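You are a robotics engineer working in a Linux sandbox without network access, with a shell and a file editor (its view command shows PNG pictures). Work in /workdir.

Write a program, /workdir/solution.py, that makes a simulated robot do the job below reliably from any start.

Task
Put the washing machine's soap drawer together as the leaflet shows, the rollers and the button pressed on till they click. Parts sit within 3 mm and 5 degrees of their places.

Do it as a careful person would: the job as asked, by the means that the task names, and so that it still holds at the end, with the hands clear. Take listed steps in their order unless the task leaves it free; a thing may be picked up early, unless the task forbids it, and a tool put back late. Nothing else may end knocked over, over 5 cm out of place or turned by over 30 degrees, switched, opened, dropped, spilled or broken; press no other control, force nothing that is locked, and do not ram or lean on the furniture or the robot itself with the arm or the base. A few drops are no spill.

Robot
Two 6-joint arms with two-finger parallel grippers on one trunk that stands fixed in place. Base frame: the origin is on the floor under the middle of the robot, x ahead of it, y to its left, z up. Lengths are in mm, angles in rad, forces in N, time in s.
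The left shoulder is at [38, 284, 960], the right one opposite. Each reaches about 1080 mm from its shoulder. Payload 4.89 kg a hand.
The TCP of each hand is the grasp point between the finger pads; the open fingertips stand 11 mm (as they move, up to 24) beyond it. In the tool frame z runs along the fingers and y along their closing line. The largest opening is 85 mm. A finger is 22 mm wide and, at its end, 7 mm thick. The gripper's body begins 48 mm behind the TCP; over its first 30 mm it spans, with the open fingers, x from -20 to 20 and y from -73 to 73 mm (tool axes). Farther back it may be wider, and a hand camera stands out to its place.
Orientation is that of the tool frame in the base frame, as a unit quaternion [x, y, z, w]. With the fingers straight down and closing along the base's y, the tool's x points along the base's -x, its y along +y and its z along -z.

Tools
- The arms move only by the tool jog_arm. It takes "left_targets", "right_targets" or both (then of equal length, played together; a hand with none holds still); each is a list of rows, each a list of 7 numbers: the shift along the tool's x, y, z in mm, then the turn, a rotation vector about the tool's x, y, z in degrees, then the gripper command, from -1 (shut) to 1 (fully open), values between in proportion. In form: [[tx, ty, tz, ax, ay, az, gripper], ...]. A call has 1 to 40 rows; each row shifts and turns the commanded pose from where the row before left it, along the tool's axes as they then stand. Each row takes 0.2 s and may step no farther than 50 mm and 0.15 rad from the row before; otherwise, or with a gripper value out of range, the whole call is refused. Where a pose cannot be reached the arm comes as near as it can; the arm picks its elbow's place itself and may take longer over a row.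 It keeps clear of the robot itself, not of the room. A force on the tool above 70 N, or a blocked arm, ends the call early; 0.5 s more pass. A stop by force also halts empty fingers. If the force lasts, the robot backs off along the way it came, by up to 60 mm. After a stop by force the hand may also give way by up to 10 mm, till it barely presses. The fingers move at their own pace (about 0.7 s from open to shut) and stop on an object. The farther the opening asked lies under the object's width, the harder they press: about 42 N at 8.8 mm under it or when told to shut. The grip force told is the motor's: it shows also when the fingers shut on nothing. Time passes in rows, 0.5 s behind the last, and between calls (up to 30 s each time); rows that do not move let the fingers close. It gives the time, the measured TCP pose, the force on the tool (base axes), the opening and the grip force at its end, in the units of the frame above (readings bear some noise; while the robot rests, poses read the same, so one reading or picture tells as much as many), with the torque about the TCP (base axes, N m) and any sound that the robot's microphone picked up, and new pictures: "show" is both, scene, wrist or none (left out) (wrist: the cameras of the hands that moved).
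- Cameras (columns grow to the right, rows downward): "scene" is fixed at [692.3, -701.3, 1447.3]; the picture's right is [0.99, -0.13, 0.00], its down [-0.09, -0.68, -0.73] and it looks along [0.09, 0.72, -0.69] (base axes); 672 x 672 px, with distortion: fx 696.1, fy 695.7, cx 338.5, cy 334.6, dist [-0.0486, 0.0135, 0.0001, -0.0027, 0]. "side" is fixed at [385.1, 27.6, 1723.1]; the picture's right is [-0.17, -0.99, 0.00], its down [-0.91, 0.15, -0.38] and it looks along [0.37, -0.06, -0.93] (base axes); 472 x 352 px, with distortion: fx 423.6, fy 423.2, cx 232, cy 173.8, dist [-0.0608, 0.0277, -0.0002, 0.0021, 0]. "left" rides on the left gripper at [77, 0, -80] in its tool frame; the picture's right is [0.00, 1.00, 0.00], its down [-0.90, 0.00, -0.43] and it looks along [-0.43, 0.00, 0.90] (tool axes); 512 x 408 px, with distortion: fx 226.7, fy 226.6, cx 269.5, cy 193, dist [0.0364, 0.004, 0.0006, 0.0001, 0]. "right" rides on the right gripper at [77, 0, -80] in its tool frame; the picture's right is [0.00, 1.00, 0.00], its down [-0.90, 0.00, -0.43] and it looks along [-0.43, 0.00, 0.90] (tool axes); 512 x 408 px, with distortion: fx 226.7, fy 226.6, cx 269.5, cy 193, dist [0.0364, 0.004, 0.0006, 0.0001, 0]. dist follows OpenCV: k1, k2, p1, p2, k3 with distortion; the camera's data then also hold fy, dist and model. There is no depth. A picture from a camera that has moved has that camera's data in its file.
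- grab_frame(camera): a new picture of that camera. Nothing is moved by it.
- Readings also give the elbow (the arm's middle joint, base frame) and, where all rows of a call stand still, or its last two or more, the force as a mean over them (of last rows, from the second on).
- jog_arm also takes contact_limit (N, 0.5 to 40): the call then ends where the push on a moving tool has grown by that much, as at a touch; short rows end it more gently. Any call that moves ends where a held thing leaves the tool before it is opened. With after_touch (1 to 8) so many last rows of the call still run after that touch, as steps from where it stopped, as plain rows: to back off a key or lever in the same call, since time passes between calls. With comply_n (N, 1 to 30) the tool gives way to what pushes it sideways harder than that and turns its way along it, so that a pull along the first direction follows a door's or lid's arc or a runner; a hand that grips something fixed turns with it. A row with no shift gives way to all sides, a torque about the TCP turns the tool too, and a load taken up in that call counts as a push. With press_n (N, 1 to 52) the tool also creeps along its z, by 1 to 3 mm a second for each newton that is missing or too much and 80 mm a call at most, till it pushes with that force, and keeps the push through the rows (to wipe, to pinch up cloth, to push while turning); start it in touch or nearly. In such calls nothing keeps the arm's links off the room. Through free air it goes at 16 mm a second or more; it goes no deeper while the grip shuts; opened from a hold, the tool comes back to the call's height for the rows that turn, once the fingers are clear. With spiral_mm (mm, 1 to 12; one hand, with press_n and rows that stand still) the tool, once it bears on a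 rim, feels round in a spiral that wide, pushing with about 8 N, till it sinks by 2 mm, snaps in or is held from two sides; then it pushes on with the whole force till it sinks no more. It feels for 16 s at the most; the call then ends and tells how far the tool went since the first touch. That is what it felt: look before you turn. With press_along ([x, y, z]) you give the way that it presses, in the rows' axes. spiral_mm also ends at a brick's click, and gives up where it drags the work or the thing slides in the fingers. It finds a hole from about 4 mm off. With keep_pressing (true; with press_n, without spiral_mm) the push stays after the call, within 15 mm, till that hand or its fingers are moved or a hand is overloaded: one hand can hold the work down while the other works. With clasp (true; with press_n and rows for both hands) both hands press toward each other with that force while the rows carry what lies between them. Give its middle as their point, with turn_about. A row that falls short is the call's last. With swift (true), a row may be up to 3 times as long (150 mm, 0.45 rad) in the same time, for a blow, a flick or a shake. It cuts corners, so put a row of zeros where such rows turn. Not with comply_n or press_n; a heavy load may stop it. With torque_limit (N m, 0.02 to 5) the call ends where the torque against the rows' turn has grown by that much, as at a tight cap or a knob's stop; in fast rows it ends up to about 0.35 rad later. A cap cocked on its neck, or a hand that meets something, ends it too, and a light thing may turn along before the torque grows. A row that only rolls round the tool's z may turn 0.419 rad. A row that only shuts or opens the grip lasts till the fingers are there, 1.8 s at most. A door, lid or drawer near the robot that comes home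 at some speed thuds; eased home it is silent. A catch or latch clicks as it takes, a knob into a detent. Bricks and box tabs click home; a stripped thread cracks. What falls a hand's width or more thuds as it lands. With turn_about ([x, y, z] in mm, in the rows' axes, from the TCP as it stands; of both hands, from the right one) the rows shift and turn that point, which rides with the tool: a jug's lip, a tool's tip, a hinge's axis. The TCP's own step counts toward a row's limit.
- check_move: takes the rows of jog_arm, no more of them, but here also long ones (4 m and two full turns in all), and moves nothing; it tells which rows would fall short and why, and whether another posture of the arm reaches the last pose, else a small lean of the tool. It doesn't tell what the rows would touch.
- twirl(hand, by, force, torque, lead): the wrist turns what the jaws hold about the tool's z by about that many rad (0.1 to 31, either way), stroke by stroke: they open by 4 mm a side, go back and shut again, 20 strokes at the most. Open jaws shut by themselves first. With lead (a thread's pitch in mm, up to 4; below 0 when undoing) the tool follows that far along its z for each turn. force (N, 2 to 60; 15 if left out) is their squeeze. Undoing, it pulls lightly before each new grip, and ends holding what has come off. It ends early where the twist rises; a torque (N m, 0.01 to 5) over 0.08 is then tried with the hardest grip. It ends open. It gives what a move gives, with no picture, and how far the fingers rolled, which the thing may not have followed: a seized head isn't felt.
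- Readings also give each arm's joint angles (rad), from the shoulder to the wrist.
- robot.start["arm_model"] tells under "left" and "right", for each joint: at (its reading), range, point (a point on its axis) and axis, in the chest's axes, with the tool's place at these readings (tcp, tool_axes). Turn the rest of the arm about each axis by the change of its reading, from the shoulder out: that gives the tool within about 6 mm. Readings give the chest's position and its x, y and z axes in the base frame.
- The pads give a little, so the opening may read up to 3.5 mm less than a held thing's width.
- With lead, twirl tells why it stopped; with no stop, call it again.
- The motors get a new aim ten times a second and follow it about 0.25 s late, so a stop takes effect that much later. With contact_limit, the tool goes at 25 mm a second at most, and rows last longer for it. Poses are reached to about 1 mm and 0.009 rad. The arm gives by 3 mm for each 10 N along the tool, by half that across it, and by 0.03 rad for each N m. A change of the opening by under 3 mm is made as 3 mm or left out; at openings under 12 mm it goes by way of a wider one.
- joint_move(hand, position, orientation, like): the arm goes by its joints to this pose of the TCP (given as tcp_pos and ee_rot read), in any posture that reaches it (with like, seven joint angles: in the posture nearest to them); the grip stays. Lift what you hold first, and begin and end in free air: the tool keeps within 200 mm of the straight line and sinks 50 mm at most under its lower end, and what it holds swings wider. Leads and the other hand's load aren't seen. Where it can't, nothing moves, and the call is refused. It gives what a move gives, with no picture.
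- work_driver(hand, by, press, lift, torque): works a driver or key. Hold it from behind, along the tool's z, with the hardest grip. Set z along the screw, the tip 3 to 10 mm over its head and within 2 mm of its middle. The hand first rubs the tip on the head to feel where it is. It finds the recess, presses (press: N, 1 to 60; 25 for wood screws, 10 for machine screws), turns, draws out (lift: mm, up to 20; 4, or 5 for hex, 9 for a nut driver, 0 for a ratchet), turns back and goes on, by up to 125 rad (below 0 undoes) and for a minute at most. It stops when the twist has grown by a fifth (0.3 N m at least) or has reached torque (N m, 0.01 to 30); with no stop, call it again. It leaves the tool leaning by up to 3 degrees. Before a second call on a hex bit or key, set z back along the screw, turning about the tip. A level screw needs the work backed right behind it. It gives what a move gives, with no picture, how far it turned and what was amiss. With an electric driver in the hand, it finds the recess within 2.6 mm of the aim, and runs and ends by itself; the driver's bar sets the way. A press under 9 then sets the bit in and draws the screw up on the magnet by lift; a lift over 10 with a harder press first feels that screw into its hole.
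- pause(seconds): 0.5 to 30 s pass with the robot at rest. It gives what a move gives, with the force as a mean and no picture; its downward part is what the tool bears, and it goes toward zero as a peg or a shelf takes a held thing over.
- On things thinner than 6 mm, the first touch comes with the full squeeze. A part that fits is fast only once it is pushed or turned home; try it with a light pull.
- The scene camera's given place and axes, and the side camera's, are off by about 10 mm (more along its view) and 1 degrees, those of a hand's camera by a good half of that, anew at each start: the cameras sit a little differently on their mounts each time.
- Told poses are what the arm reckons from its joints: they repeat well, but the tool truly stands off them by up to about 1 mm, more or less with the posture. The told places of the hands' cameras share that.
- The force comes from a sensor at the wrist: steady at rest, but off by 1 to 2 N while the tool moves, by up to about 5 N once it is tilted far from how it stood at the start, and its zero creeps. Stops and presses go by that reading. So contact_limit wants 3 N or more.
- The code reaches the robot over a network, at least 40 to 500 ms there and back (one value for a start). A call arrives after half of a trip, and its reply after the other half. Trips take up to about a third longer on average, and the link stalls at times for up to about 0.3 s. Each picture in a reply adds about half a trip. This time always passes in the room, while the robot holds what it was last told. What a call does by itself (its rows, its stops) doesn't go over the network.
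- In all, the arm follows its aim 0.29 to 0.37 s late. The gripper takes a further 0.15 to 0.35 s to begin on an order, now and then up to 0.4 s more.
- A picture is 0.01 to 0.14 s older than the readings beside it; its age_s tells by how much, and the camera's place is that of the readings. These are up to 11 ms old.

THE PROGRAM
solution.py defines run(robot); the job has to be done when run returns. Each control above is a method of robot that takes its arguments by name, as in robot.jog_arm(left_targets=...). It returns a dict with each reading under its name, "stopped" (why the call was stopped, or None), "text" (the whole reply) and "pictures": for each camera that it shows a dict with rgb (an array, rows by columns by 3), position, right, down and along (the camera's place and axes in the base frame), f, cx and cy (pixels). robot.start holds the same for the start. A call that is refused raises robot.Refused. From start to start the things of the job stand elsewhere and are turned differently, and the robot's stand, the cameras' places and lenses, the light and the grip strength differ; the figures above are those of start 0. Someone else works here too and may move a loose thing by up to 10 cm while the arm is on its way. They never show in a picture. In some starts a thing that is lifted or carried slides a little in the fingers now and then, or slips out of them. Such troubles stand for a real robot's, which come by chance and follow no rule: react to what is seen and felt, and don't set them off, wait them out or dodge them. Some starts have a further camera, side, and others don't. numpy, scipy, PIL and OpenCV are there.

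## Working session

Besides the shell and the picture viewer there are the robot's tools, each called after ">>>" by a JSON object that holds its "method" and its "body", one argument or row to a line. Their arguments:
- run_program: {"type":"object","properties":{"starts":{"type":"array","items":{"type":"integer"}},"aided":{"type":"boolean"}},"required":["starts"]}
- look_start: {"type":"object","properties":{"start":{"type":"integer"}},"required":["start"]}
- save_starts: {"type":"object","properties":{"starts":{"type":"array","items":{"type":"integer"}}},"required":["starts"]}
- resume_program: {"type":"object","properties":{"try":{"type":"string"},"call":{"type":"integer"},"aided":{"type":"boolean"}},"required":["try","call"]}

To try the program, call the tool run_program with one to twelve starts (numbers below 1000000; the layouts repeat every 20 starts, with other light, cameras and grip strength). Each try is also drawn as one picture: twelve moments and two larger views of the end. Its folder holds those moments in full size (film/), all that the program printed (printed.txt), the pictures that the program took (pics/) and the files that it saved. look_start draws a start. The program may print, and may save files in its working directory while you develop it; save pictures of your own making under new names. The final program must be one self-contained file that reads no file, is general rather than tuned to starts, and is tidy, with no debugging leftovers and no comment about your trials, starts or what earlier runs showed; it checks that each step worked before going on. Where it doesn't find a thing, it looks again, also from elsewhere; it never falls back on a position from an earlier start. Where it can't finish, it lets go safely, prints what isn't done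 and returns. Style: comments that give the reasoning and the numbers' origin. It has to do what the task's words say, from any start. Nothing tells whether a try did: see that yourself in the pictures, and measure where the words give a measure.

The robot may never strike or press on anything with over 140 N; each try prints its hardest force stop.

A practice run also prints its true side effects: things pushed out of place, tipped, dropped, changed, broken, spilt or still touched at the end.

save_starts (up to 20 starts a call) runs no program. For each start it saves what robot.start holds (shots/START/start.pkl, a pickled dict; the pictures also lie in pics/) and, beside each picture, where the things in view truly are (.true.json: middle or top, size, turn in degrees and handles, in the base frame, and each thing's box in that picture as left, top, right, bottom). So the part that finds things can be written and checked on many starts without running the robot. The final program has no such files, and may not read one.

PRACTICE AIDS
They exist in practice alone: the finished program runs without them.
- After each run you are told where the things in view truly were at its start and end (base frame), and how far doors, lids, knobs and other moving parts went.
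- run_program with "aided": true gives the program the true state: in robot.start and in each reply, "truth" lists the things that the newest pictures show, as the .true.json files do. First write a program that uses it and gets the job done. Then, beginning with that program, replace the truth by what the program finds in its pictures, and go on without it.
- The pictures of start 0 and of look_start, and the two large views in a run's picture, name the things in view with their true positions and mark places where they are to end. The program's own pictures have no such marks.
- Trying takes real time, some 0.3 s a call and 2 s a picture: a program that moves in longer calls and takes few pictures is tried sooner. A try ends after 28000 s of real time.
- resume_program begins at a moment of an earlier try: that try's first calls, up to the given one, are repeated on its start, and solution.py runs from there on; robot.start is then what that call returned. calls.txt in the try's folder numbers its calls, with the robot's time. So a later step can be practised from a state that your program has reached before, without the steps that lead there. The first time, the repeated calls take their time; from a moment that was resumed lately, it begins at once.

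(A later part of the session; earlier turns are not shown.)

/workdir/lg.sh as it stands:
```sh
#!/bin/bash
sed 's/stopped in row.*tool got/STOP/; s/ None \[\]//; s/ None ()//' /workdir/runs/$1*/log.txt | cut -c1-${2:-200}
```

```bash
cd /workdir; ./lg.sh 011 | grep -v "pick \|gripped\|lifted\|down \| shell 0\.[789]" | sed 's/ yaw [-0-9.]* rv [^>]*>//' 
```

```text
[-1] checkpoint 28 pink insert
[-1] ===== pink insert left 1.28 <-0.0 0.0 55.8 yaw 0.0 lean [ 0. -0.]>
[1] TROUBLE the pink insert is not where it was
[4] look for pink insert ((0.97 0.97 0.99 1005 <810.80 272.24 743.12) (0.54 0.59 0.90 992 <805.08 276.76 739.35 yaw 93.68 rv [ 0.   -0.01]>))
[4] ===== pink insert left 1.57 <-0.0 0.0 47.7 yaw -90.0 lean [-0. -0.]>
[7] held 0.99 296 0.98 [-0.18  0.09  0.23  0.25 -0.6   0.14] 56.00
[8] held 0.95 296 1.00 [ 0.26  0.18 -0.07 -0.09  0.08  0.  ] 56.00
[9] held 0.96 296 1.00 [-0.35  0.05  0.07 -0.04  0.19  0.01] 56.00
[9] lowered STOP <0.64 0.27 19.14 [-0.5  0.5 -0.5] 
[9]   step <0.64 0.37 19.14 [-0.8  0.9  2.9]
[9]   step <0.64 0.37 19.14 [-1.8  1.7  7.2]
[9]   step <0.64 0.27 18.84 [-2.3  1.8 10.1]
[9]   step <0.65 0.07 17.14 [-1.8  1.1  9.6]
[9]   step <0.65 -0.03 17.04 [-2.9  2.1 13.4]
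[9]   step <0.65 -0.03 16.94 [-3.9  2.6 18.2]
[9]   step <0.76 -0.19 16.34 [-4.7  2.6 21.1]
[9]   step <0.66 -0.23 14.84 [-4.6  1.  21.2]
[9]   step <0.66 -0.13 13.64 [-5.2  1.6 24.1]
[9]   step <0.66 -0.13 13.54 [-6.2  2.2 27.2]
[9]   step <0.66 -0.33 12.04 [-6.2  1.8 26.7]
[9]   step <0.67 -0.53 9.84 [-5.4  1.8 26.6]
[9]   step <0.77 -0.73 7.84 [-6.1  1.8 26.4]
[9]   step <0.58 -0.84 6.14 [-6.2  1.  26.3]
[9]   step <0.78 -1.03 4.14 [-5.5  1.2 26.3]
[9]   step <0.88 -1.03 2.34 [-5.4  1.6 27.1]
[9]   step <0.88 -0.83 0.84 [-5.5  1.9 26.8]
[9]   step <0.92 -0.90 -0.16 [-6.9  2.8 30.9]
[10] held 0.75 296 0.77 [-0.06 -0.06 -0.35  0.06 -0.2  -0.09] 56.00
[10] end <0.94 -1.16 0.20
[12] verify pink insert 0.94 426 <1.07 -0.21 0.89
[12] checkpoint 69 blue insert
[12] ===== blue insert left 1.29 <-0.0 0.0 55.8 yaw 0.0 lean [ 0. -0.]>
[15] held 0.99 301 0.98 [-0.05  0.5   0.47 -0.   -0.59  0.04] 44.10
[16] held 0.99 301 0.97 [ 0.05 -0.03 -0.01 -0.07  0.07 -0.14] 44.10
[17] held 0.99 301 0.97 [-0.19 -0.05 -0.46  0.03  0.08  0.04] 44.10
[17] lowered STOP <0.32 0.25 17.96 [-0.2  0.3 -3.2] 
[17]   step <0.44 0.04 16.76 [0.5 0.8 0.2]
[17]   step <0.44 0.04 16.76 [-0.7  1.8  4.5]
[17]   step <0.33 0.15 16.76 [-1.6  2.1  8.1]
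[17]   step <0.64 -0.05 15.96 [-1.6  1.5 10.1]
[17]   step <0.47 -0.17 14.26 [ 0.9 -0.2 10.8]
[17]   step <0.54 -0.26 13.76 [-2.1  2.7 13.8]
[17]   step <0.57 -0.07 11.76 [-0.2  0.8 13.9]
[17]   step <0.65 -0.36 9.56 [ 0.7  0.5 13.6]
[17]   step <0.84 -0.35 8.46 [ 0.   0.1 13.7]
[17]   step <0.64 -0.25 6.26 [ 0.   0.2 13.7]
[17]   step <0.54 -0.36 4.06 [ 0.4  0.4 13.1]
[17]   step <0.65 -0.36 1.66 [ 0.5  0.2 13.2]
[17]   step <0.55 -0.36 0.26 [ 0.4  0.3 13.3]
[17]   step <0.56 -0.37 -0.14 [-1.3  1.6 17.6]
[17]   step <0.67 -0.38 -0.14 [-4.9  1.8 22.4]
[17]   step <0.56 -0.48 -0.24 [-3.1  2.6 26. ]
[17]   step <0.66 -0.37 -0.24 [-4.8  3.7 30.8]
[18] held 0.78 300 0.80 [0.48 0.2  0.06 0.05 0.22 0.07] 44.10
[18] end <-0.34 -0.32 -0.09
[20] verify blue insert 0.88 448 <0.17 -0.41 0.24
[20] checkpoint 103 pink insert's tube
[20] ===== pink insert's tube left 0.87 <-0.0 0.0 70.5 yaw 0.0 lean [ 0. -0.]>
[23] held 0.76 85 0.85 [ 0.09  0.72  0.46  0.61 -0.46  0.  ] 16.10
[24] held 0.76 84 0.87 [-0.33  0.15 -0.11  0.    0.15  0.  ] 16.10
[24] host pink insert 0.91 230 <36.94 -0.61 4.63
[25] held 0.78 83 0.84 [-0.08 -0.1  -0.04  0.11 -0.04  0.01] 16.10
[25] host pink insert 0.87 210 <36.95 -0.69 4.46
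[25] lowered STOP <0.67 -0.23 2.07 [-0.6  0.8  1.1] 
[25]   step <0.76 -0.20 2.07 [-1.2  1.   4. ]
[25]   step <0.78 -0.11 2.08 [-1.3  1.1  7.9]
[25]   step <0.91 -0.14 2.08 [-1.6  0.3 11.3]
[25]   step <0.93 -0.28 2.07 [-2.7  0.5 14.9]
[25]   step <1.03 -0.25 1.97 [-3.5  1.1 18.6]
[25]   step <1.46 -0.11 1.88 [-3.3  1.2 22.1]
[25]   step <2.19 -0.11 1.68 [-2.   1.6 24.9]
[25]   step <2.59 -0.38 0.48 [-1.   0.  25.8]
[25]   step <2.75 -0.24 -1.02 [-1.7 -0.2 26.2]
[25]   step <3.01 -0.07 -3.02 [-2.2  0.1 27.8]
[25]   step <2.98 -0.17 -4.42 [-1.2  0.8 28.5]
[26] held 0.51 83 0.40 [ 0.67  0.18 -0.04 -0.03 -0.92  0.  ] 15.70
[26] end <2.91 0.74 -4.55
[28] verify pink insert's tube 0.66 200 <0.20 -0.00 3.19
[28] checkpoint 131 blue insert's tube
[28] ===== blue insert's tube left 0.87 <-0.0 0.0 70.5 yaw 0.0 lean [ 0. -0.]>
[31] held 0.77 82 0.83 [-0.01  0.53  0.03  0.56 -0.69  0.03] 16.10
[32] held 0.78 85 0.87 [0.19 0.21 0.14 0.02 0.28 0.  ] 16.10
[32] host blue insert 0.87 228 <-49.85 -0.40 4.19
[33] held 0.79 85 0.85 [ 0.    0.16 -0.16  0.02 -0.01  0.01] 16.10
[33] host blue insert 0.83 208 <-49.92 -0.37 4.29
[33] lowered STOP <0.17 0.16 2.49 [-0.7  0.3  1. ] 
[33]   step <0.30 0.18 2.49 [-1.2  0.6  4.6]
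[33]   step <0.43 0.11 2.49 [-2.5  1.2  8.7]
[33]   step <0.56 0.09 2.49 [-2.7  0.  12.3]
[33]   step <0.77 0.23 2.39 [-3.3  0.3 16.3]
[33]   step <0.99 0.19 2.29 [-4.1  0.6 20.2]
[33]   step <1.62 0.13 1.60 [-2.6  0.9 22.3]
[33]   step <2.43 0.03 0.00 [-1.9  1.2 21.6]
[33]   step <2.37 -0.32 -1.10 [-2.  -0.2 22.4]
[33]   step <2.60 -0.35 -2.30 [-2.   0.3 25.1]
[33]   step <2.51 -0.15 -3.70 [-0.7  0.9 25.5]
[33]   step <2.38 -0.20 -5.90 [-3.1  0.6 26.7]
[34] held 0.53 91 0.30 [ 2.08  0.15  1.46  0.08 -2.57  0.01] 15.70
[34] end <3.07 0.47 -7.37
[36] verify blue insert's tube 0.69 198 <0.48 0.35 2.19
[36] checkpoint 159 pink cover
[36] ===== pink cover left 3.00 <-0.0 0.0 27.8 yaw 0.0 lean [ 0. -0.]>
[39] held 0.99 139 0.84 [ 0.9   0.47  0.03  0.3  -0.35 -0.41] 44.10
[40] held 0.97 140 0.96 [ 0.21 -0.14 -0.22 -0.04  0.37 -0.  ] 44.10
[40] host pink insert 0.87 124 <36.95 -0.60 4.53
[41] held 0.95 139 0.98 [-0.28  0.11 -0.   -0.02 -0.07 -0.07] 44.10
[41] host pink insert 0.89 106 <36.84 -0.62 4.59
[41] lowered STOP <-0.33 0.32 0.65 [-0.5  0.3  0.1] 
[41]   step <-0.23 0.11 0.55 [0.  0.7 3.1]
[41]   step <-0.03 0.10 0.44 [ 1.1 -0.9  5.4]
[41]   step <0.47 -0.10 0.54 [-2.3  2.  11.6]
[41]   step <0.58 -0.30 0.44 [-0.3  1.1 14.5]
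[41]   step <0.68 -0.30 0.34 [-4.4  0.7 18.5]
[41]   step <0.78 -0.35 0.34 [-2.   1.2 19.4]
[41]   step <0.83 -0.35 0.24 [-2.7  1.8 22.6]
[41]   step <0.83 -0.29 0.24 [-4.2  2.3 26.6]
[41]   step <0.99 -0.40 -0.26 [-5.3  2.8 30.2]
[42] held 0.77 143 0.91 [ 0.18  0.29 -0.41 -0.04  0.44  0.23] 44.10
[42] end <0.89 0.12 0.25
[44] verify pink cover 0.89 251 <0.78 0.47 0.34
[44] checkpoint 185 blue cover
[44] ===== blue cover left 2.54 <-0.0 0.0 27.8 yaw 0.0 lean [ 0. -0.]>
[47] held 0.97 143 0.91 [-0.84  0.57  0.79 -0.02 -0.01 -0.1 ] 44.10
[48] held 0.94 143 0.93 [ 0.05 -0.03  0.12 -0.01  0.07 -0.05] 44.10
[48] host blue insert 0.90 120 <-49.87 -0.42 4.27
[49] held 0.94 142 0.95 [ 0.17 -0.25 -0.22  0.02 -0.07  0.06] 44.10
[49] host blue insert 0.87 108 <-49.91 -0.35 4.20
[49] lowered STOP <-0.12 -0.38 0.87 [0.1 0.6 1. ] 
[49]   step <0.06 -0.33 0.97 [-1.   0.3  3.7]
[49]   step <0.68 -0.43 0.58 [-1.7  1.4  7.7]
[49]   step <0.68 -0.43 0.48 [-0.3  1.1 11.9]
[49]   step <0.68 -0.49 0.48 [-0.5  0.8 15.6]
[49]   step <0.68 -0.49 0.48 [-1.8  1.3 19.6]
[49]   step <0.68 -0.49 0.38 [-2.6  1.7 23.9]
[49]   step <0.58 -0.54 0.27 [-3.5  2.2 27.1]
[49]   step <0.79 -0.64 -0.42 [-4.8  2.8 29.7]
[49]   step <1.26 -0.86 -1.22 [-3.7  2.4 32.1]
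[50] held 0.77 143 0.86 [-0.05  0.19 -1.01  0.08 -0.31 -0.18] 44.10
[50] end <1.28 -0.57 0.59
[52] verify blue cover 0.96 253 <0.72 -0.56 0.85
[52] checkpoint 211 comb
[52] ===== comb right 1.47 <-0.0 0.0 60.8 yaw -90.0 lean [-0. -0.]>
[55] held 1.00 52 0.57 [-0.04  0.34  0.36  0.16 -0.41  0.09] 3.80
[56] held 0.98 52 0.98 [-0.22 -0.09 -0.02 -0.05 -0.06 -0.  ] 3.80
[57] held 1.00 50 0.99 [-0.26  0.21 -0.01 -0.02 -0.    0.09] 3.80
[57] lowered None <-0.15 -0.02 -0.57 [-0.1 -0.2  2.3] 
[57]   step <-0.34 -0.01 -0.67 [-0.8 -0.9  6.6]
[57]   step <-0.46 -0.25 -0.77 [-0.8 -1.7  9.9]
[57]   step <-0.54 -0.35 -0.77 [-0.4 -2.5 14.6]
[57]   step <-0.54 -0.45 -0.77 [-2.1 -2.2 18.2]
[57]   step <-0.64 -0.48 -0.87 [-3.1 -3.5 22.3]
[57]   step <-0.64 -0.58 -0.97 [-4.  -2.5 26.3]
[57]   step <-0.74 -0.58 -1.07 [-6.  -1.8 30.1]
[58] held 0.24 50 0.89 [-0.15 -0.03 -0.14 -0.    0.13 -0.01] 3.80
[58] end <-0.16 -0.39 -0.94
[60] verify comb 0.89 114 <0.34 -1.29 0.73
[60] checkpoint 236 flap
[60] ===== flap right 1.35 <-0.0 0.0 60.8 yaw -90.0 lean [-0. -0.]>
[63] held 0.75 52 0.96 [ 0.8   0.34 -0.04  0.57 -1.04 -0.  ] 3.80
[64] held 0.85 52 0.85 [-0.17 -0.01  0.01 -0.09 -0.15  0.03] 3.80
[65] held 1.00 54 0.49 [-0.23  0.34  0.03 -0.15 -0.06  0.18] 3.80
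[65] lowered None <-0.47 -0.16 1.03 [-0.4 -0.3  5.2] 
[65]   step <-0.52 -0.32 0.93 [ 0.7 -0.4  9.1]
[65]   step <-0.57 -0.34 0.93 [-2.2 -1.6 12.8]
[65]   step <-0.72 -0.59 0.83 [-1.4 -1.9 16.4]
[65]   step <-0.81 -0.58 0.83 [-2.5 -2.2 20. ]
[65]   step <-0.91 -0.85 0.63 [-3.1 -3.1 23.2]
[65]   step <-0.81 -0.78 0.43 [-3.9 -3.5 26.6]
[65]   step <-1.00 -0.80 0.43 [-5.1 -3.8 30.3]
[66] held 0.25 52 0.38 [-0.   -0.33  0.31 -0.02  0.2  -0.11] 3.80
[66] end <-0.93 -0.57 0.22
[68] verify flap 1.00 115 <0.18 -0.84 -0.34
[68] checkpoint 260 left roller
[68] ===== left roller left 4.60 <-9.3 0.0 30.8 yaw 0.0 lean [  0. -24.]>
[71] held 0.77 52 1.00 [-1.47  0.25  0.05  0.    1.36 -0.  ] 17.50
[72] held 0.75 52 1.00 [ 0.04  0.07  0.19  0.01  0.2  -0.01] 17.50
[73] held 0.75 52 1.00 [-0.05  0.02 -0.03  0.01  0.09 -0.  ] 17.50
[73] lowered STOP <0.60 -0.08 1.75 [-0.1 -0.4  2.3] clock: 563.2
left_tcp_pos: [823.1, 117.5, 792.9]
left_ee_rot: [0.69, 0.688, -0.16, 0.156]
left_force: [-0.1, -0.4, 2.3]
left_torque: [0.16, 0.0, 0.05]
left_grip_width: 17.5
left_gripper_force: 38.9
left_joint angles: [0.082, 0.941, 0.0, 1.175, 2.147, 1.122, -1.485]
left_elbow: [401.0, 385.1, 1211.0]
right_tcp_pos: [520.7, -469.8, 1001.0]
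right_ee_rot: [-0.001, 1.0, -0.001, -0.001]
right_force: [0.0, -0.4, 0.7]
right_torque: [0.04, -0.02, 0.01]
right_grip_width: 85.0
right_gripper_force: 0.1
right_joint angles: [-0.4, -0.051, 0.0, 1.991, 1.939, 1.573, -0.403]
right_elbow: [42.9, -404.9, 1384.0]
left joints allow a turn about the tool's z of: [1.571, -4.538]
chest position: [0.0, -0.0, 959.9]
chest axes: [[1.0, 0.0, 0.0], [0.0, 1.0, 0.0], [0.0, 0.0, 1.0]]
STOP
[73]   step <0.60 0.02 1.65 [-0.3 -0.5  5.5]
[73]   step <0.54 0.06 1.46 [-2.1 -0.2  9.5]
[73]   step <0.53 0.26 1.30 [-3.1 -0.4 13.3]
[74] shell now 0.71 <729.77 15.18 739.39
[74]   step <0.33 0.46 0.50 [-3.8 -0.2 16. ] None (heard: snap)
[74]   step <0.33 0.66 0.50 [-4.8 -0.1 19.4]
[74]   step <0.61 0.86 0.33 [-2.9 -0.2 22.8]
[75] shell now 0.64 <730.65 15.61 739.27
[75]   step <0.39 1.25 -1.34 [-2.4 -1.  23.7]
[75]   step <0.14 1.31 -2.45 [-4.1 -0.3 24.4]
[75]   step <-0.12 1.56 -3.33 [-4.7  0.8 26.2]
[76] shell now 0.64 <730.82 15.12 741.09
[76]   step <-0.18 1.91 -3.42 [-5.7  1.4 29.5]
[76]   step <-0.78 1.70 -4.22 [-3.6  3.7 31.8]
[77] held 0.12 52 1.00 [-0.49 -0.04 -1.46 -0.    0.26  0.  ] 17.50
[77] end <-1.17 1.61 -2.76
[79] verify left roller 0.71 177 <-0.04 0.24 1.12
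[79] checkpoint 292 right roller
[79] ===== right roller right 1.78 <-0.0 0.0 28.4 yaw 0.0 lean [ 0. -0.]>
[82] held 0.74 61 0.88 [-1.46  0.54  1.61  0.07  1.39 -0.  ] 17.80
[83] held 0.75 61 0.99 [-0.8  -0.23 -0.16 -0.01  0.19  0.  ] 17.80
[84] held 0.69 61 0.97 [-0.11 -0.01  0.27 -0.    0.1   0.  ] 17.80
[84] lowered None <0.43 -0.30 0.76 [ 0.1 -0.7  5.3] clock: 622.9
left_tcp_pos: [519.4, 469.5, 997.4]
left_ee_rot: [0.0, 1.0, 0.002, 0.001]
left_force: [-0.3, 0.6, 0.2]
left_torque: [-0.07, -0.06, 0.0]
left_grip_width: 85.0
left_gripper_force: 0.1
left_joint angles: [-0.4, -0.052, 0.0, 2.002, 1.953, 1.574, -0.4]
left_elbow: [42.0, 405.0, 1384.0]
right_tcp_pos: [824.6, -74.9, 792.0]
right_ee_rot: [-0.706, 0.708, 0.014, 0.012]
right_force: [0.1, -0.7, 5.3]
right_torque: [0.06, 0.06, 0.0]
right_grip_width: 17.8
right_gripper_force: 45.3
right_joint angles: [0.253, 1.021, 0.0, 0.937, 1.965, 1.536, -1.312]
right_elbow: [409.0, -322.0, 1182.0]
right joints allow a turn about the tool's z of: [4.363, -1.745]
chest position: [-0.4, 0.1, 960.2]
chest axes: [[1.0, 0.0, 0.0002], [0.0, 1.0, 0.0], [-0.0002, 0.0, 1.0]]
[84]   step <0.45 -0.50 0.65 [-1.7 -1.4  8.8]
[84]   step <0.43 -0.58 0.65 [-0.7 -0.7 11.6]
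[84]   step <0.43 -0.58 0.55 [-1.6 -1.  15.3]
[85] shell now 0.77 <731.44 19.64 740.64
[85]   step <0.53 -0.87 0.45 [-2.9 -1.4 18.9]
[85]   step <0.53 -0.97 0.35 [-3.6 -1.7 22.7]
[85]   step <0.86 -1.23 -0.95 [-3.8 -1.6 24. ]
[86] shell now 0.80 <732.12 20.82 739.60
[86]   step <0.80 -1.55 -1.94 [-1.7 -1.  24.9]
[86]   step <1.12 -1.11 -3.64 [-2.7 -1.1 24.9] None (heard: snap)
[86]   step <0.72 -1.23 -5.04 [-4.7 -1.9 27.3]
[87] held 0.78 59 0.94 [-0.41 -0.27 -3.56 -0.02  0.76  0.  ] 17.50
[87] end <0.93 -1.54 -1.31
[89] verify right roller 0.88 156 <0.12 0.00 0.35
[89] checkpoint 321 button
[89] ===== button right 1.62 <-0.0 0.0 28.3 yaw 0.0 lean [ 0. -0.]>
[92] held 0.78 63 0.50 [-1.56  0.21 -0.73  0.1   0.97 -0.  ] 21.70
[93] held 0.81 62 0.47 [-0.31 -0.19  0.11 -0.01  0.44  0.  ] 21.70
[94] held 0.75 59 0.46 [ 0.2   0.09  0.14  0.02  0.09 -0.  ] 21.70
[94] lowered STOP <0.36 -0.17 -0.39 [-0.2 -0.2  1.5] clock: 674.3
left_tcp_pos: [519.6, 469.5, 997.4]
left_ee_rot: [0.0, 1.0, 0.002, 0.001]
left_force: [-0.3, 0.1, 0.7]
left_torque: [-0.01, -0.04, 0.0]
left_grip_width: 85.0
left_gripper_force: 0.1
left_joint angles: [-0.4, -0.052, 0.0, 2.002, 1.953, 1.574, -0.4]
left_elbow: [42.0, 405.0, 1384.0]
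right_tcp_pos: [821.2, 17.8, 804.1]
right_ee_rot: [0.002, 1.0, 0.002, 0.012]
right_force: [-0.2, -0.2, 1.5]
right_torque: [0.01, 0.01, 0.02]
right_grip_width: 21.7
right_gripper_force: 39.5
right_joint angles: [0.37, 1.124, 0.0, 0.705, 1.852, 1.578, 0.374]
right_elbow: [415.1, -275.2, 1144.1]
right joints allow a turn about the tool's z of: [2.618, -3.316]
chest position: [0.1, -0.1, 960.0]
chest axes: [[1.0, 0.0, 0.0], [0.0, 1.0, 0.0], [0.0, 0.0, 1.0]]
STOP
[94]   step <0.72 -0.07 -0.49 [-0.2 -0.2  3.5]
[94]   step <0.72 0.03 -0.59 [-1.4 -1.2  7.2]
[94]   step <0.82 0.03 -0.69 [-2.2 -1.4 10.8]
[95] shell now 0.52 <731.79 18.53 740.41
[95]   step <0.97 0.13 -0.79 [-3.3 -1.7 14.3]
[95]   step <1.17 -0.07 -0.99 [-4.5 -2.3 17.6]
[95]   step <1.58 0.13 -1.48 [-5.2 -2.9 20.4]
[96] shell now 0.53 <732.11 18.60 740.22
[96]   step <1.68 0.28 -2.58 [-3.3 -2.1 21.7]
[96]   step <2.08 0.38 -3.48 [-3.5 -2.2 23. ]
[96]   step <2.08 -0.08 -5.48 [-4.1 -2.8 23.5] None (heard: snap)
[97] held 0.77 52 0.49 [-0.55  0.28 -2.93  0.02  1.45 -0.  ] 21.30
[97] end <1.93 0.24 -2.57
[99] verify button 0.77 182 <-0.40 -0.24 0.94
[99] checkpoint 349 panel
[99] ===== panel right 1.74 <-4.5 -0.0 78.5 yaw 90.0 lean [ 0. -0.]>
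[102] held 0.64 171 0.99 [ 1.21  0.23 -0.25  0.85 -1.63  0.08] 11.90
[103] held 0.72 170 1.00 [-0.27  0.29  0.45  0.21  0.3   0.05] 11.90
[104] held 0.67 172 1.00 [-0.02  0.13  0.3   0.15  0.05 -0.08] 11.90
[104] lowered STOP <1.32 1.08 2.18 [ 0.1 -0.4  0.5] 
[104]   step <1.42 0.95 2.28 [-0.9 -2.2  4.5]
[104]   step <1.54 1.07 2.18 [-2.3 -3.2  8.7]
[104]   step <1.75 1.27 1.29 [-2.3 -2.8 10.5]
[104]   step <1.87 1.28 1.30 [-1.8 -2.6 14.2]
[104]   step <2.09 1.16 1.21 [-3.1 -3.2 18.4]
[104]   step <2.09 1.16 1.21 [-4.4 -3.9 22.8]
[104]   step <1.98 1.13 1.21 [-5.1 -4.7 26.9]
[104]   step <2.09 1.12 1.12 [-6.3 -5.3 30.9]
[104]   step <2.19 1.12 1.12 [-7.  -5.8 35.8]
[104]   step <2.29 1.00 1.12 [-8.3 -6.2 39.7]
[104]   step <2.28 0.99 1.11 [-8.4 -6.4 42. ]
[104]   step <2.18 1.29 1.11 [-10.   -4.3  45.8]
[105] held 0.66 170 1.00 [ 0.53 -0.25 -0.55  0.03 -1.33  0.04] 11.90
[105] end <1.55 1.85 2.15
[107] verify panel 0.65 448 <0.51 -1.62 2.86
```

```bash
cd /workdir; ./lg.sh 011 | grep "shell now\|verify\| shell 0" | tail -42; cat src/h_job.py | head -60
```

```text
[33] shell 0.97 479 [-0.07 -0.16 -0.1  -0.    0.01 -0.01]
[36] shell 0.95 1256 [-0.01 -0.3   0.27  0.01 -0.05  0.05]
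[36] verify blue insert's tube 0.69 198 <0.48 0.35 2.19 yaw 0.45 rv [ 0.01 -0.37]>
[40] shell 0.95 355 [-0.26 -0.16 -0.23 -0.01 -0.01  0.02]
[41] shell 0.96 336 [ 0.3  -0.1   0.04  0.02  0.01 -0.01]
[44] shell 0.94 997 [ 0.21  0.02 -0.32 -0.01 -0.06 -0.1 ]
[44] verify pink cover 0.89 251 <0.78 0.47 0.34 yaw 0.21 rv [0.93 0.09]>
[48] shell 0.97 436 [0.   0.17 0.04 0.01 0.04 0.05]
[49] shell 0.95 414 [-0.11 -0.23  0.23 -0.01  0.02  0.01]
[52] shell 0.94 1241 [ 0.23 -0.12 -0.22  0.04  0.01  0.06]
[52] verify blue cover 0.96 253 <0.72 -0.56 0.85 yaw 0.15 rv [-0.25 -0.34]>
[56] shell 0.88 652 [ 0.58 -0.39  0.89  0.04  0.04  0.07]
[57] shell 0.93 577 [-0.24  0.26  0.19  0.16 -0.03 -0.06]
[60] shell 0.92 1276 [ 0.28 -0.27  0.07 -0.04  0.02  0.08]
[60] verify comb 0.89 114 <0.34 -1.29 0.73 yaw -0.19 rv [-1.21 -0.7 ]>
[64] shell 0.89 531 [ 0.27 -0.05 -0.27  0.    0.03 -0.02]
[65] shell 0.83 438 [-0.44  0.22 -0.28 -0.02 -0.06 -0.03]
[68] shell 0.85 1021 [ 0.62  0.24  0.23 -0.03  0.01  0.14]
[68] verify flap 1.00 115 <0.18 -0.84 -0.34 yaw 0.14 rv [-1.58 -0.48]>
[72] shell 0.93 562 [ 0.07 -1.12 -0.92 -0.18  0.16  0.03]
[73] shell 0.83 426 [ 0.17 -0.79 -0.13 -0.13  0.01 -0.06]
[74] shell now 0.71 <729.77 15.18 739.39 yaw -0.42 rv [-0.28  0.25]>
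[75] shell now 0.64 <730.65 15.61 739.27 yaw -0.45 rv [0.01 0.19]>
[76] shell now 0.64 <730.82 15.12 741.09 yaw -0.60 rv [-1.35  0.31]>
[79] shell 0.91 1346 [ 1.52  2.19 -0.08 -0.07  0.06 -0.01]
[79] verify left roller 0.71 177 <-0.04 0.24 1.12 yaw 0.08 rv [-1.3  -0.14]>
[83] shell 0.88 491 [-0.33  1.11  1.32  0.46 -0.13  0.13]
[84] shell 0.95 243 [ 0.17  0.78 -0.43  0.36 -0.1  -0.18]
[85] shell now 0.77 <731.44 19.64 740.64 yaw 0.19 rv [0.7  0.32]>
[86] shell now 0.80 <732.12 20.82 739.60 yaw -0.41 rv [ 0.68 -0.33]>
[89] shell 0.86 1171 [ 1.04 -1.31  0.55 -0.31 -0.02  0.18]
[89] verify right roller 0.88 156 <0.12 0.00 0.35 yaw -0.13 rv [ 0.29 -1.14]>
[93] shell 0.93 377 [ 0.23 -0.28 -0.05 -0.1  -0.04 -0.  ]
[94] shell 0.88 267 [-0.18  0.19 -0.06 -0.07 -0.02 -0.01]
[95] shell now 0.52 <731.79 18.53 740.41 yaw -0.14 rv [-0.03 -0.06]>
[96] shell now 0.53 <732.11 18.60 740.22 yaw -0.08 rv [-0.04 -0.08]>
[99] shell 0.91 638 [-0.29  0.46 -0.3  -0.01 -0.04  0.05]
[99] verify button 0.77 182 <-0.40 -0.24 0.94 yaw -0.54 rv [-1.29  1.11]>
[103] shell 0.83 416 [-0.01  0.06  0.27  0.05  0.   -0.  ]
[104] shell 0.84 299 [ 0.16  0.16 -0.4   0.   -0.    0.07]
[107] shell 0.92 714 [ 1.88  0.02  0.3  -0.15  0.1  -0.05]
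[107] verify panel 0.65 448 <0.51 -1.62 2.86 yaw -0.09 rv [ 0.07 -1.42]>

# ---------------------------------------------------------------------------
# The job
# ---------------------------------------------------------------------------

CLEAR = 88.0  # the tallest thing, the panel on its tray, is 72 high


def lowest(shape, pose):
    return apply(pose, shape.corners)[:, 2].min()


class Job(Bench):

    def survey(self):
        views = []
        for hand in self.hands:
            sweep = self.sweep(hand)
            self.calibrate(hand, sweep)
            views += sweep
        self.find_loose(views)

    def look_round(self, hand, point, height=210.0):
        """Three pictures of the point from different sides."""
        self.use(hand)
        return [hand.look(*self.travel(hand, hand.viewing(point, posed(point, yaw, (0, -10, 0)), hand.table + height, 4)))
                for yaw in (-55 * hand.side, 0, 55 * hand.side)]

    def look_for(self, part, near):
        """Looks for a loose part round the place where it was last, then all over the bench."""
        hand = min(self.hands, key=lambda hand: np.linalg.norm(near[:2, 3] - hand.base[:2]))
        hand.opening = OPEN
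        fits = self.search(part, self.look_round(hand, near[:3, 3]), around(near, 130))
        note("look for", part.name, [(f.merit, f.quality, f.colour, f.count, f.pose) for f in fits[:2]])
        if fits and fits[0].merit > 0.5:
            part.pose = fits[0].pose
        else:
            self.find_loose([view for hand in self.hands for view in self.sweep(hand)])

    def set_pose(self, thing, pose):
        """Notes a thing's pose; what is fitted in it goes along."""
        for part in self.parts:
            if part.fitted and part.host is thing:
                self.set_pose(part, pose @ inv(thing.pose) @ part.pose)
        thing.pose = pose

    def travel(self, hand, goal, below=35.0):
        """The way to the goal, with what hangs so far below the TCP passing over everything."""
        return hand.route(goal, hand.table + CLEAR + below)

    def refit_shell(self, views, held=()):
        others = [(part.shape, part.pose) for part in self.parts if part.fitted] + list(held)
        fit = Fit(SHELL, self.shell.pose, views, (3, 3, 1, 0.15, 0.15, 1.5), (5, 3, 2), others)
        note("shell", fit.quality, fit.count, step_between(self.shell.pose, fit.pose, SHELL.middle))
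        if fit.quality < 0.55:
            raise Trouble("the shell is not where it was")
        self.set_pose(self.shell, fit.pose)

    def refit_fitted(self, part, views, held=()):
        fit = Fit(part.shape, part.pose, views, (1, 1, 0.3, 0.1, 0.1, 1.5), (3, 2), self.solids(part) + list(held))
```

View /workdir/runs/011_start12/film.png

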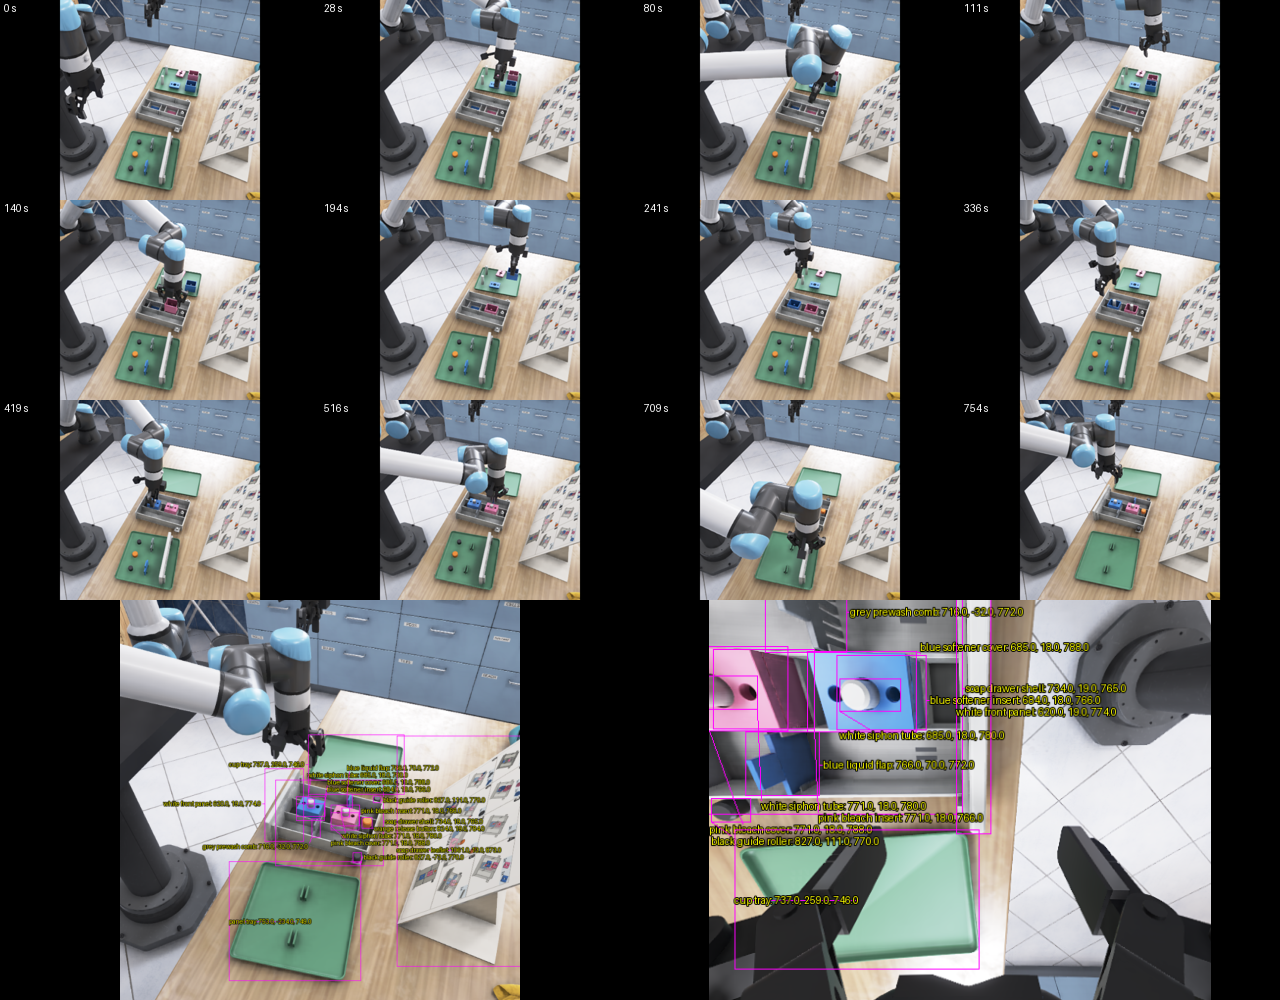

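```bash
cd /workdir && ls && wc -l src/*.py && cat src/a_geom.py src/b_parts.py
```

```text
P12.pkl
ba.py
body.py
dbg.py
dev.py
dims.py
exp1.py
exp2.py
exp3.py
exp4.py
lay.py
lg.sh
lib0.py
mk.sh
mont.py
ortho.py
pics
runs
shots
solution.py
src
start0
sv.py
t1.py
t2.py
t3.py
t4.py
t5.py
t6.py
tr.py
v
  171 src/a_geom.py
   87 src/b_parts.py
  153 src/c_vision.py
  172 src/d_search.py
  159 src/e_hand.py
  152 src/f_bench.py
   93 src/g_plan.py
  158 src/h_job.py
 1145 total
import itertools
import math

import cv2
import numpy as np
from scipy.optimize import least_squares
from scipy.spatial import ConvexHull
from scipy.spatial.transform import Rotation

# ---------------------------------------------------------------------------
# Poses are 4 x 4 matrices; lengths are in mm and angles in degrees.
# ---------------------------------------------------------------------------

UP = np.array([0.0, 0.0, 1.0])


def shift(x=0.0, y=0.0, z=0.0):
    pose = np.eye(4)
    pose[:3, 3] = x, y, z
    return pose


def turn(x=0.0, y=0.0, z=0.0):
    """A turn by the rotation vector (x, y, z)."""
    pose = np.eye(4)
    pose[:3, :3] = Rotation.from_rotvec([x, y, z], degrees=True).as_matrix()
    return pose


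def inv(pose):
    return np.linalg.inv(pose)


def apply(pose, points):
    return np.asarray(points, float) @ pose[:3, :3].T + pose[:3, 3]


def rotvec(matrix):
    return Rotation.from_matrix(matrix[:3, :3]).as_rotvec(degrees=True)


def yaw_of(pose):
    return math.degrees(math.atan2(pose[1, 0] - pose[0, 1], pose[0, 0] + pose[1, 1]))


def tilt_of(pose):
    return math.degrees(math.acos(np.clip(pose[2, 2], -1, 1)))


def nudged(pose, step, pivot):
    """The pose turned by step[3:] about the pivot and shifted by step[:3], in outer axes."""
    return shift(*(pivot + step[:3])) @ turn(*step[3:]) @ shift(*-pivot) @ pose


def step_between(start, end, point):
    """The step for nudged() that takes start to end; the pivot is this point of the body."""
    return np.r_[apply(end, point) - apply(start, point), rotvec(end @ inv(start))]


def unit(vectors):
    vectors = np.asarray(vectors, float)
    return vectors / np.maximum(np.linalg.norm(vectors, axis=-1, keepdims=True), 1e-9)


# ---------------------------------------------------------------------------
# Shapes: unions of convex solids, with points sampled along their edges
# ---------------------------------------------------------------------------

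def box(xs, ys, zs):
    return np.array(list(itertools.product(xs, ys, zs)), float)


def ring(radius, z, x=0.0, y=0.0, count=32):
    angles = np.arange(count) * 2 * np.pi / count
    return np.c_[x + radius * np.cos(angles), y + radius * np.sin(angles), np.full(count, z)]


def lathe(*profile, x=0.0, y=0.0, count=32):
    """An upright round solid through these (radius, height) pairs."""
    return np.vstack([ring(radius, z, x, y, count) for radius, z in profile])


def rectangle(xs, ys, z):
    return np.array([[xs[0], ys[0], z], [xs[1], ys[0], z], [xs[1], ys[1], z], [xs[0], ys[1], z]], float)


def mirrored(*solids, axis=1):
    """The solids together with their mirror images."""
    return list(solids) + [solid * np.where(np.arange(3) == axis, -1, 1) for solid in solids]


def along(start, end, spacing):
    count = max(1, round(np.linalg.norm(end - start) / spacing))
    return start + (np.arange(count)[:, None] + 0.5) / count * (end - start)


class Shape:
    """Convex solids, each given by its corners, and flat marks (holes, labels) as closed outlines."""

    def __init__(self, solids, marks=(), spacing=2.5):
        hulls = [ConvexHull(corners) for corners in solids]
        self.planes = [np.unique(hull.equations.round(5), axis=0) for hull in hulls]
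        self.corners = np.vstack(solids)
        self.middle = (self.corners.min(0) + self.corners.max(0)) / 2
        self.radius = np.linalg.norm(self.corners - self.middle, axis=1).max()
        edges, skin = [], []
        for hull in hulls:
            for facet, neighbours in enumerate(hull.neighbors):
                corners, normal = hull.points[hull.simplices[facet]], hull.equations[facet, :3]
                skin += self._cover(corners, normal, 2 * spacing)
                for opposite, other in enumerate(neighbours):
                    other_normal = hull.equations[other, :3]
                    if other > facet and normal @ other_normal < 0.9999:
                        start, end = np.delete(corners, opposite, 0)
                        edges += [(point, unit(end - start), normal, other_normal)
                                  for point in along(start, end, spacing)]
        # Where solids join there is no edge to see: a real one has air on three sides.
        edges = np.array(edges)
        point, first, second = edges[:, 0], edges[:, 2], edges[:, 3]
        out, across = unit(first + second), unit(first - second)
        for side in (out, out + 0.3 * across, out - 0.3 * across, across + 0.05 * out, -across + 0.05 * out):
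            edges[self.depth(point + 0.3 * side) > -0.001] = np.nan
        edges = list(edges[np.isfinite(edges).all((1, 2))])
        for outline, normal in marks:
            for start, end in zip(outline, np.roll(outline, -1, 0)):
                edges += [(point, unit(end - start), normal, normal) for point in along(start, end, spacing)]
        self.points, self.tangents, self.first, self.second = np.array(edges, float).transpose(1, 0, 2)
        bend = (self.first * self.second).sum(1)
        self.is_mark = bend > 0.9999
        self.is_smooth = (bend > 0.85) & ~self.is_mark  # facets of a round face show only in outline
        skin = np.array(skin)
        skin = skin[self.depth(skin[:, 0] + 0.3 * skin[:, 1]) < 0]
        self.skin, self.skin_normals = skin[:, 0], skin[:, 1]

    @staticmethod
    def _cover(corners, normal, spacing):
        """Points spread evenly over a triangle (by a low-discrepancy sequence), with its normal."""
        sides = corners[1:] - corners[0]
        count = max(1, round(np.linalg.norm(np.cross(*sides)) / 2 / spacing ** 2))
        shares = (0.33 + np.arange(count)[:, None] * [0.7549, 0.5698]) % 1
        shares = np.where(shares.sum(1, keepdims=True) > 1, 1 - shares, shares)
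        return [(corners[0] + share @ sides, normal) for share in shares]

    def depth(self, points):
        """How deep each point lies in the shape; below zero, about how far off it is."""
        return np.max([-(points @ planes[:, :3].T + planes[:, 3]).max(1) for planes in self.planes], 0)

    def hides(self, eye, points, grow=-0.15):
        """Which lines of sight pass through the shape, made fatter by grow."""
        hidden = np.zeros(len(points), bool)
        for planes in self.planes:
            at_eye = planes[:, :3] @ eye + planes[:, 3] - grow
            slope = (points - eye) @ planes[:, :3].T
            crossing = -at_eye / np.where(np.abs(slope) < 1e-9, 1e-9, slope)
            enters = np.where(slope <= -1e-9, crossing, 0).max(1)
            leaves = np.where(slope > -1e-9, crossing, 1).min(1)
            hidden |= np.maximum(enters, 0) < np.minimum(leaves, 1)
        return hidden

    def edges_seen(self, eye):
        """Indices of the edge points that show from this place in the shape's own frame."""
        sight = unit(eye - self.points)
        first, second = (sight * self.first).sum(1), (sight * self.second).sum(1)
        facing = np.where(self.is_smooth, first * second < 0, np.maximum(first, second) > 0.03)
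        chosen = np.flatnonzero(facing & (np.abs((sight * self.tangents).sum(1)) < 0.97))
        return chosen[~self.hides(eye, self.points[chosen])]

    def skin_seen(self, eye):
        chosen = np.flatnonzero((unit(eye - self.skin) * self.skin_normals).sum(1) > 0.2)
        return self.skin[chosen[~self.hides(eye, self.skin[chosen])]]


# ---------------------------------------------------------------------------
# The kit. Sizes were measured in close pictures from the hand cameras. Each frame has its
# origin in the middle of the foot; once assembled, all have x from the drawer's front to its
# rear, y to the left and z up.
# ---------------------------------------------------------------------------

TABLE = 740.0                               # rough height of the bench; each hand measures it anew
FLOOR = 4.0                                 # thickness of the shell's floor and of the trays
POCKETS = {"blue": -50.0, "pink": 36.0}     # x of the pockets with the coloured labels
PINS = ((93.0, 92.0), (93.0, -92.0))        # the rollers' pins
POST = (90.0, 0.0)                          # the button's pin

SHELL = Shape(
    [box((-112, -108), (-82, 82), (0, 50)), box((-108, 112), (-78, 78), (0, FLOOR)),
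     box((109, 112), (-78, 78), (0, 40)), lathe((8, 0), (8, 36), x=POST[0]),
     lathe((4, 36), (4, 44.5), x=POST[0], count=16)]
    + mirrored(box((-108, 112), (75, 78), (0, 40)), box((-108, 112), (22.8, 25.8), (0, 34)),
               box((82, 104), (78, 102), (17, 22)), lathe((4, 22), (4, 33.3), x=93, y=92, count=16))
    + [box((x + side * 28.8, x + side * 31.8), (-23, 23), (0, 26)) for x in POCKETS.values() for side in (-1, 1)],
    marks=[(rectangle((x - 22, x + 22), (-17, 17), FLOOR + 0.3), UP) for x in POCKETS.values()],
    spacing=4.0)
INSERT = Shape([box((-28, 28), (-22, 22), (0, 3)), lathe((4, 0), (4, 33), (3, 34), count=16)]
               + mirrored(box((-28, 28), (19, 22), (0, 44))) + mirrored(box((25, 28), (-22, 22), (0, 44)), axis=0))
TUBE = Shape([lathe((8, 0), (8, 59), (7, 60))], spacing=2.0)
COVER = Shape([box((-28, 28), (-22, 22), (7, 13)), box((-24.5, 24.5), (-18.5, 18.5), (0, 7))],
              marks=[(ring(9, 13, count=24), UP), (ring(4.5, 13, 17.5, count=12), UP),
                     (ring(4.5, 13, -17.5, count=12), UP)])
PLATE = Shape([box((-2, 2), (-24, 24), (0, 36)), box((-2, 2), (-11, 11), (0, 56))], spacing=2.0)
ROLLER = Shape([lathe((9, 0), (9, 13.5), (7.5, 15))], spacing=2.0)
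BUTTON = Shape([lathe((11, 0), (11, 14.5), (9.5, 16))], spacing=2.0)
PANEL = Shape([np.vstack([box((-10.5, 1.5), (-94.4, 94.4), (1.2, 66.5)), box((-9.3, 0.3), (-95.6, 95.6), (1.2, 66.5)),
                          box((-9.3, 0.3), (-94.4, 94.4), (0, 67.7))]), box((1, 6.5), (-87, 87), (50, 53))]
              + mirrored(box((1, 10.7), (83, 87), (0, 53)), box((6.5, 10.7), (79, 87), (0, 53))),
              spacing=4.0)


def tray(x, y):
    """A tray with these half sizes; its rim is 3 mm thick and 12 mm high."""
    return Shape([box((-x, x), (-y, y), (0, FLOOR))] + mirrored(box((-x, x), (y - 3, y), (0, 12)))
                 + mirrored(box((x - 3, x), (-y, y), (0, 12)), axis=0), spacing=20.0)


class Thing:
    """Something on the bench. It looks the same after any of 'fold' equal turns about its z."""

    def __init__(self, name, shape, colour, fold):
        self.name, self.shape, self.colour, self.fold = name, shape, colour, fold
        self.turns = [turn(z=360 * k / fold) for k in range(fold)]
        self.pose = None


ROUND = 24  # the fold of round things


class Part(Thing):
    """A part of the drawer.

    seat: its pose in its host's frame when it is home.
    entry: how far above the seat its foot first meets anything.
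    spare: how far above the seat it is guided well enough to be let go.
    pinches: where it can be held, as (point, closing direction, width).
    """

    def __init__(self, name, shape, colour, fold, host, seat, entry, spare, pinches, clicks=False):
        super().__init__(name, shape, colour, fold)
        self.host, self.seat, self.entry, self.spare = host, seat, entry, spare
        self.pinches, self.clicks = pinches, clicks
        self.fitted = False


def leaflet_order(shell):
    """The parts in the order of the leaflet's steps 2 to 8."""
    x, y = np.eye(3)[:2]
    inserts = [Part(colour + " insert", INSERT, colour, 2, shell, shift(POCKETS[colour], 0, FLOOR), 30, 10,
                    [((0, 0, 38), y, 44), ((0, 0, 38), x, 56)]) for colour in ("pink", "blue")]
    tubes = [Part(insert.colour + " insert's tube", TUBE, "white", ROUND, insert, shift(z=3), 41, 15,
                  [((0, 0, 54), y, 16)]) for insert in inserts]
    covers = [Part(insert.colour + " cover", COVER, insert.colour, 2, insert, shift(z=37), 26, 5,
                   [((0, 0, 10), y, 44), ((0, 0, 10), x, 56)]) for insert in inserts]
    plates = [Part(name, PLATE, colour, 2, shell, shift(*place, FLOOR), 36, 10, [((0, 0, 50), x, 4)])
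              for name, colour, place in (("comb", "grey", (-18, -50.4)), ("flap", "blue", (32, 50.4)))]
    rollers = [Part(side + " roller", ROLLER, "black", ROUND, shell, shift(*pin, 22), 12, 0, [((0, 0, 10), y, 18)], True)
               for side, pin in zip(("left", "right"), PINS)]
    button = Part("button", BUTTON, "orange", ROUND, shell, shift(*POST, 36), 9, 0, [((0, 0, 10), y, 22)], True)
    panel = Part("panel", PANEL, "white", 1, shell, shift(x=-114), 50, 10, [((-4.5, 0, 62), x, 12)])
    return inserts + tubes + covers + plates + rollers + [button, panel]
```

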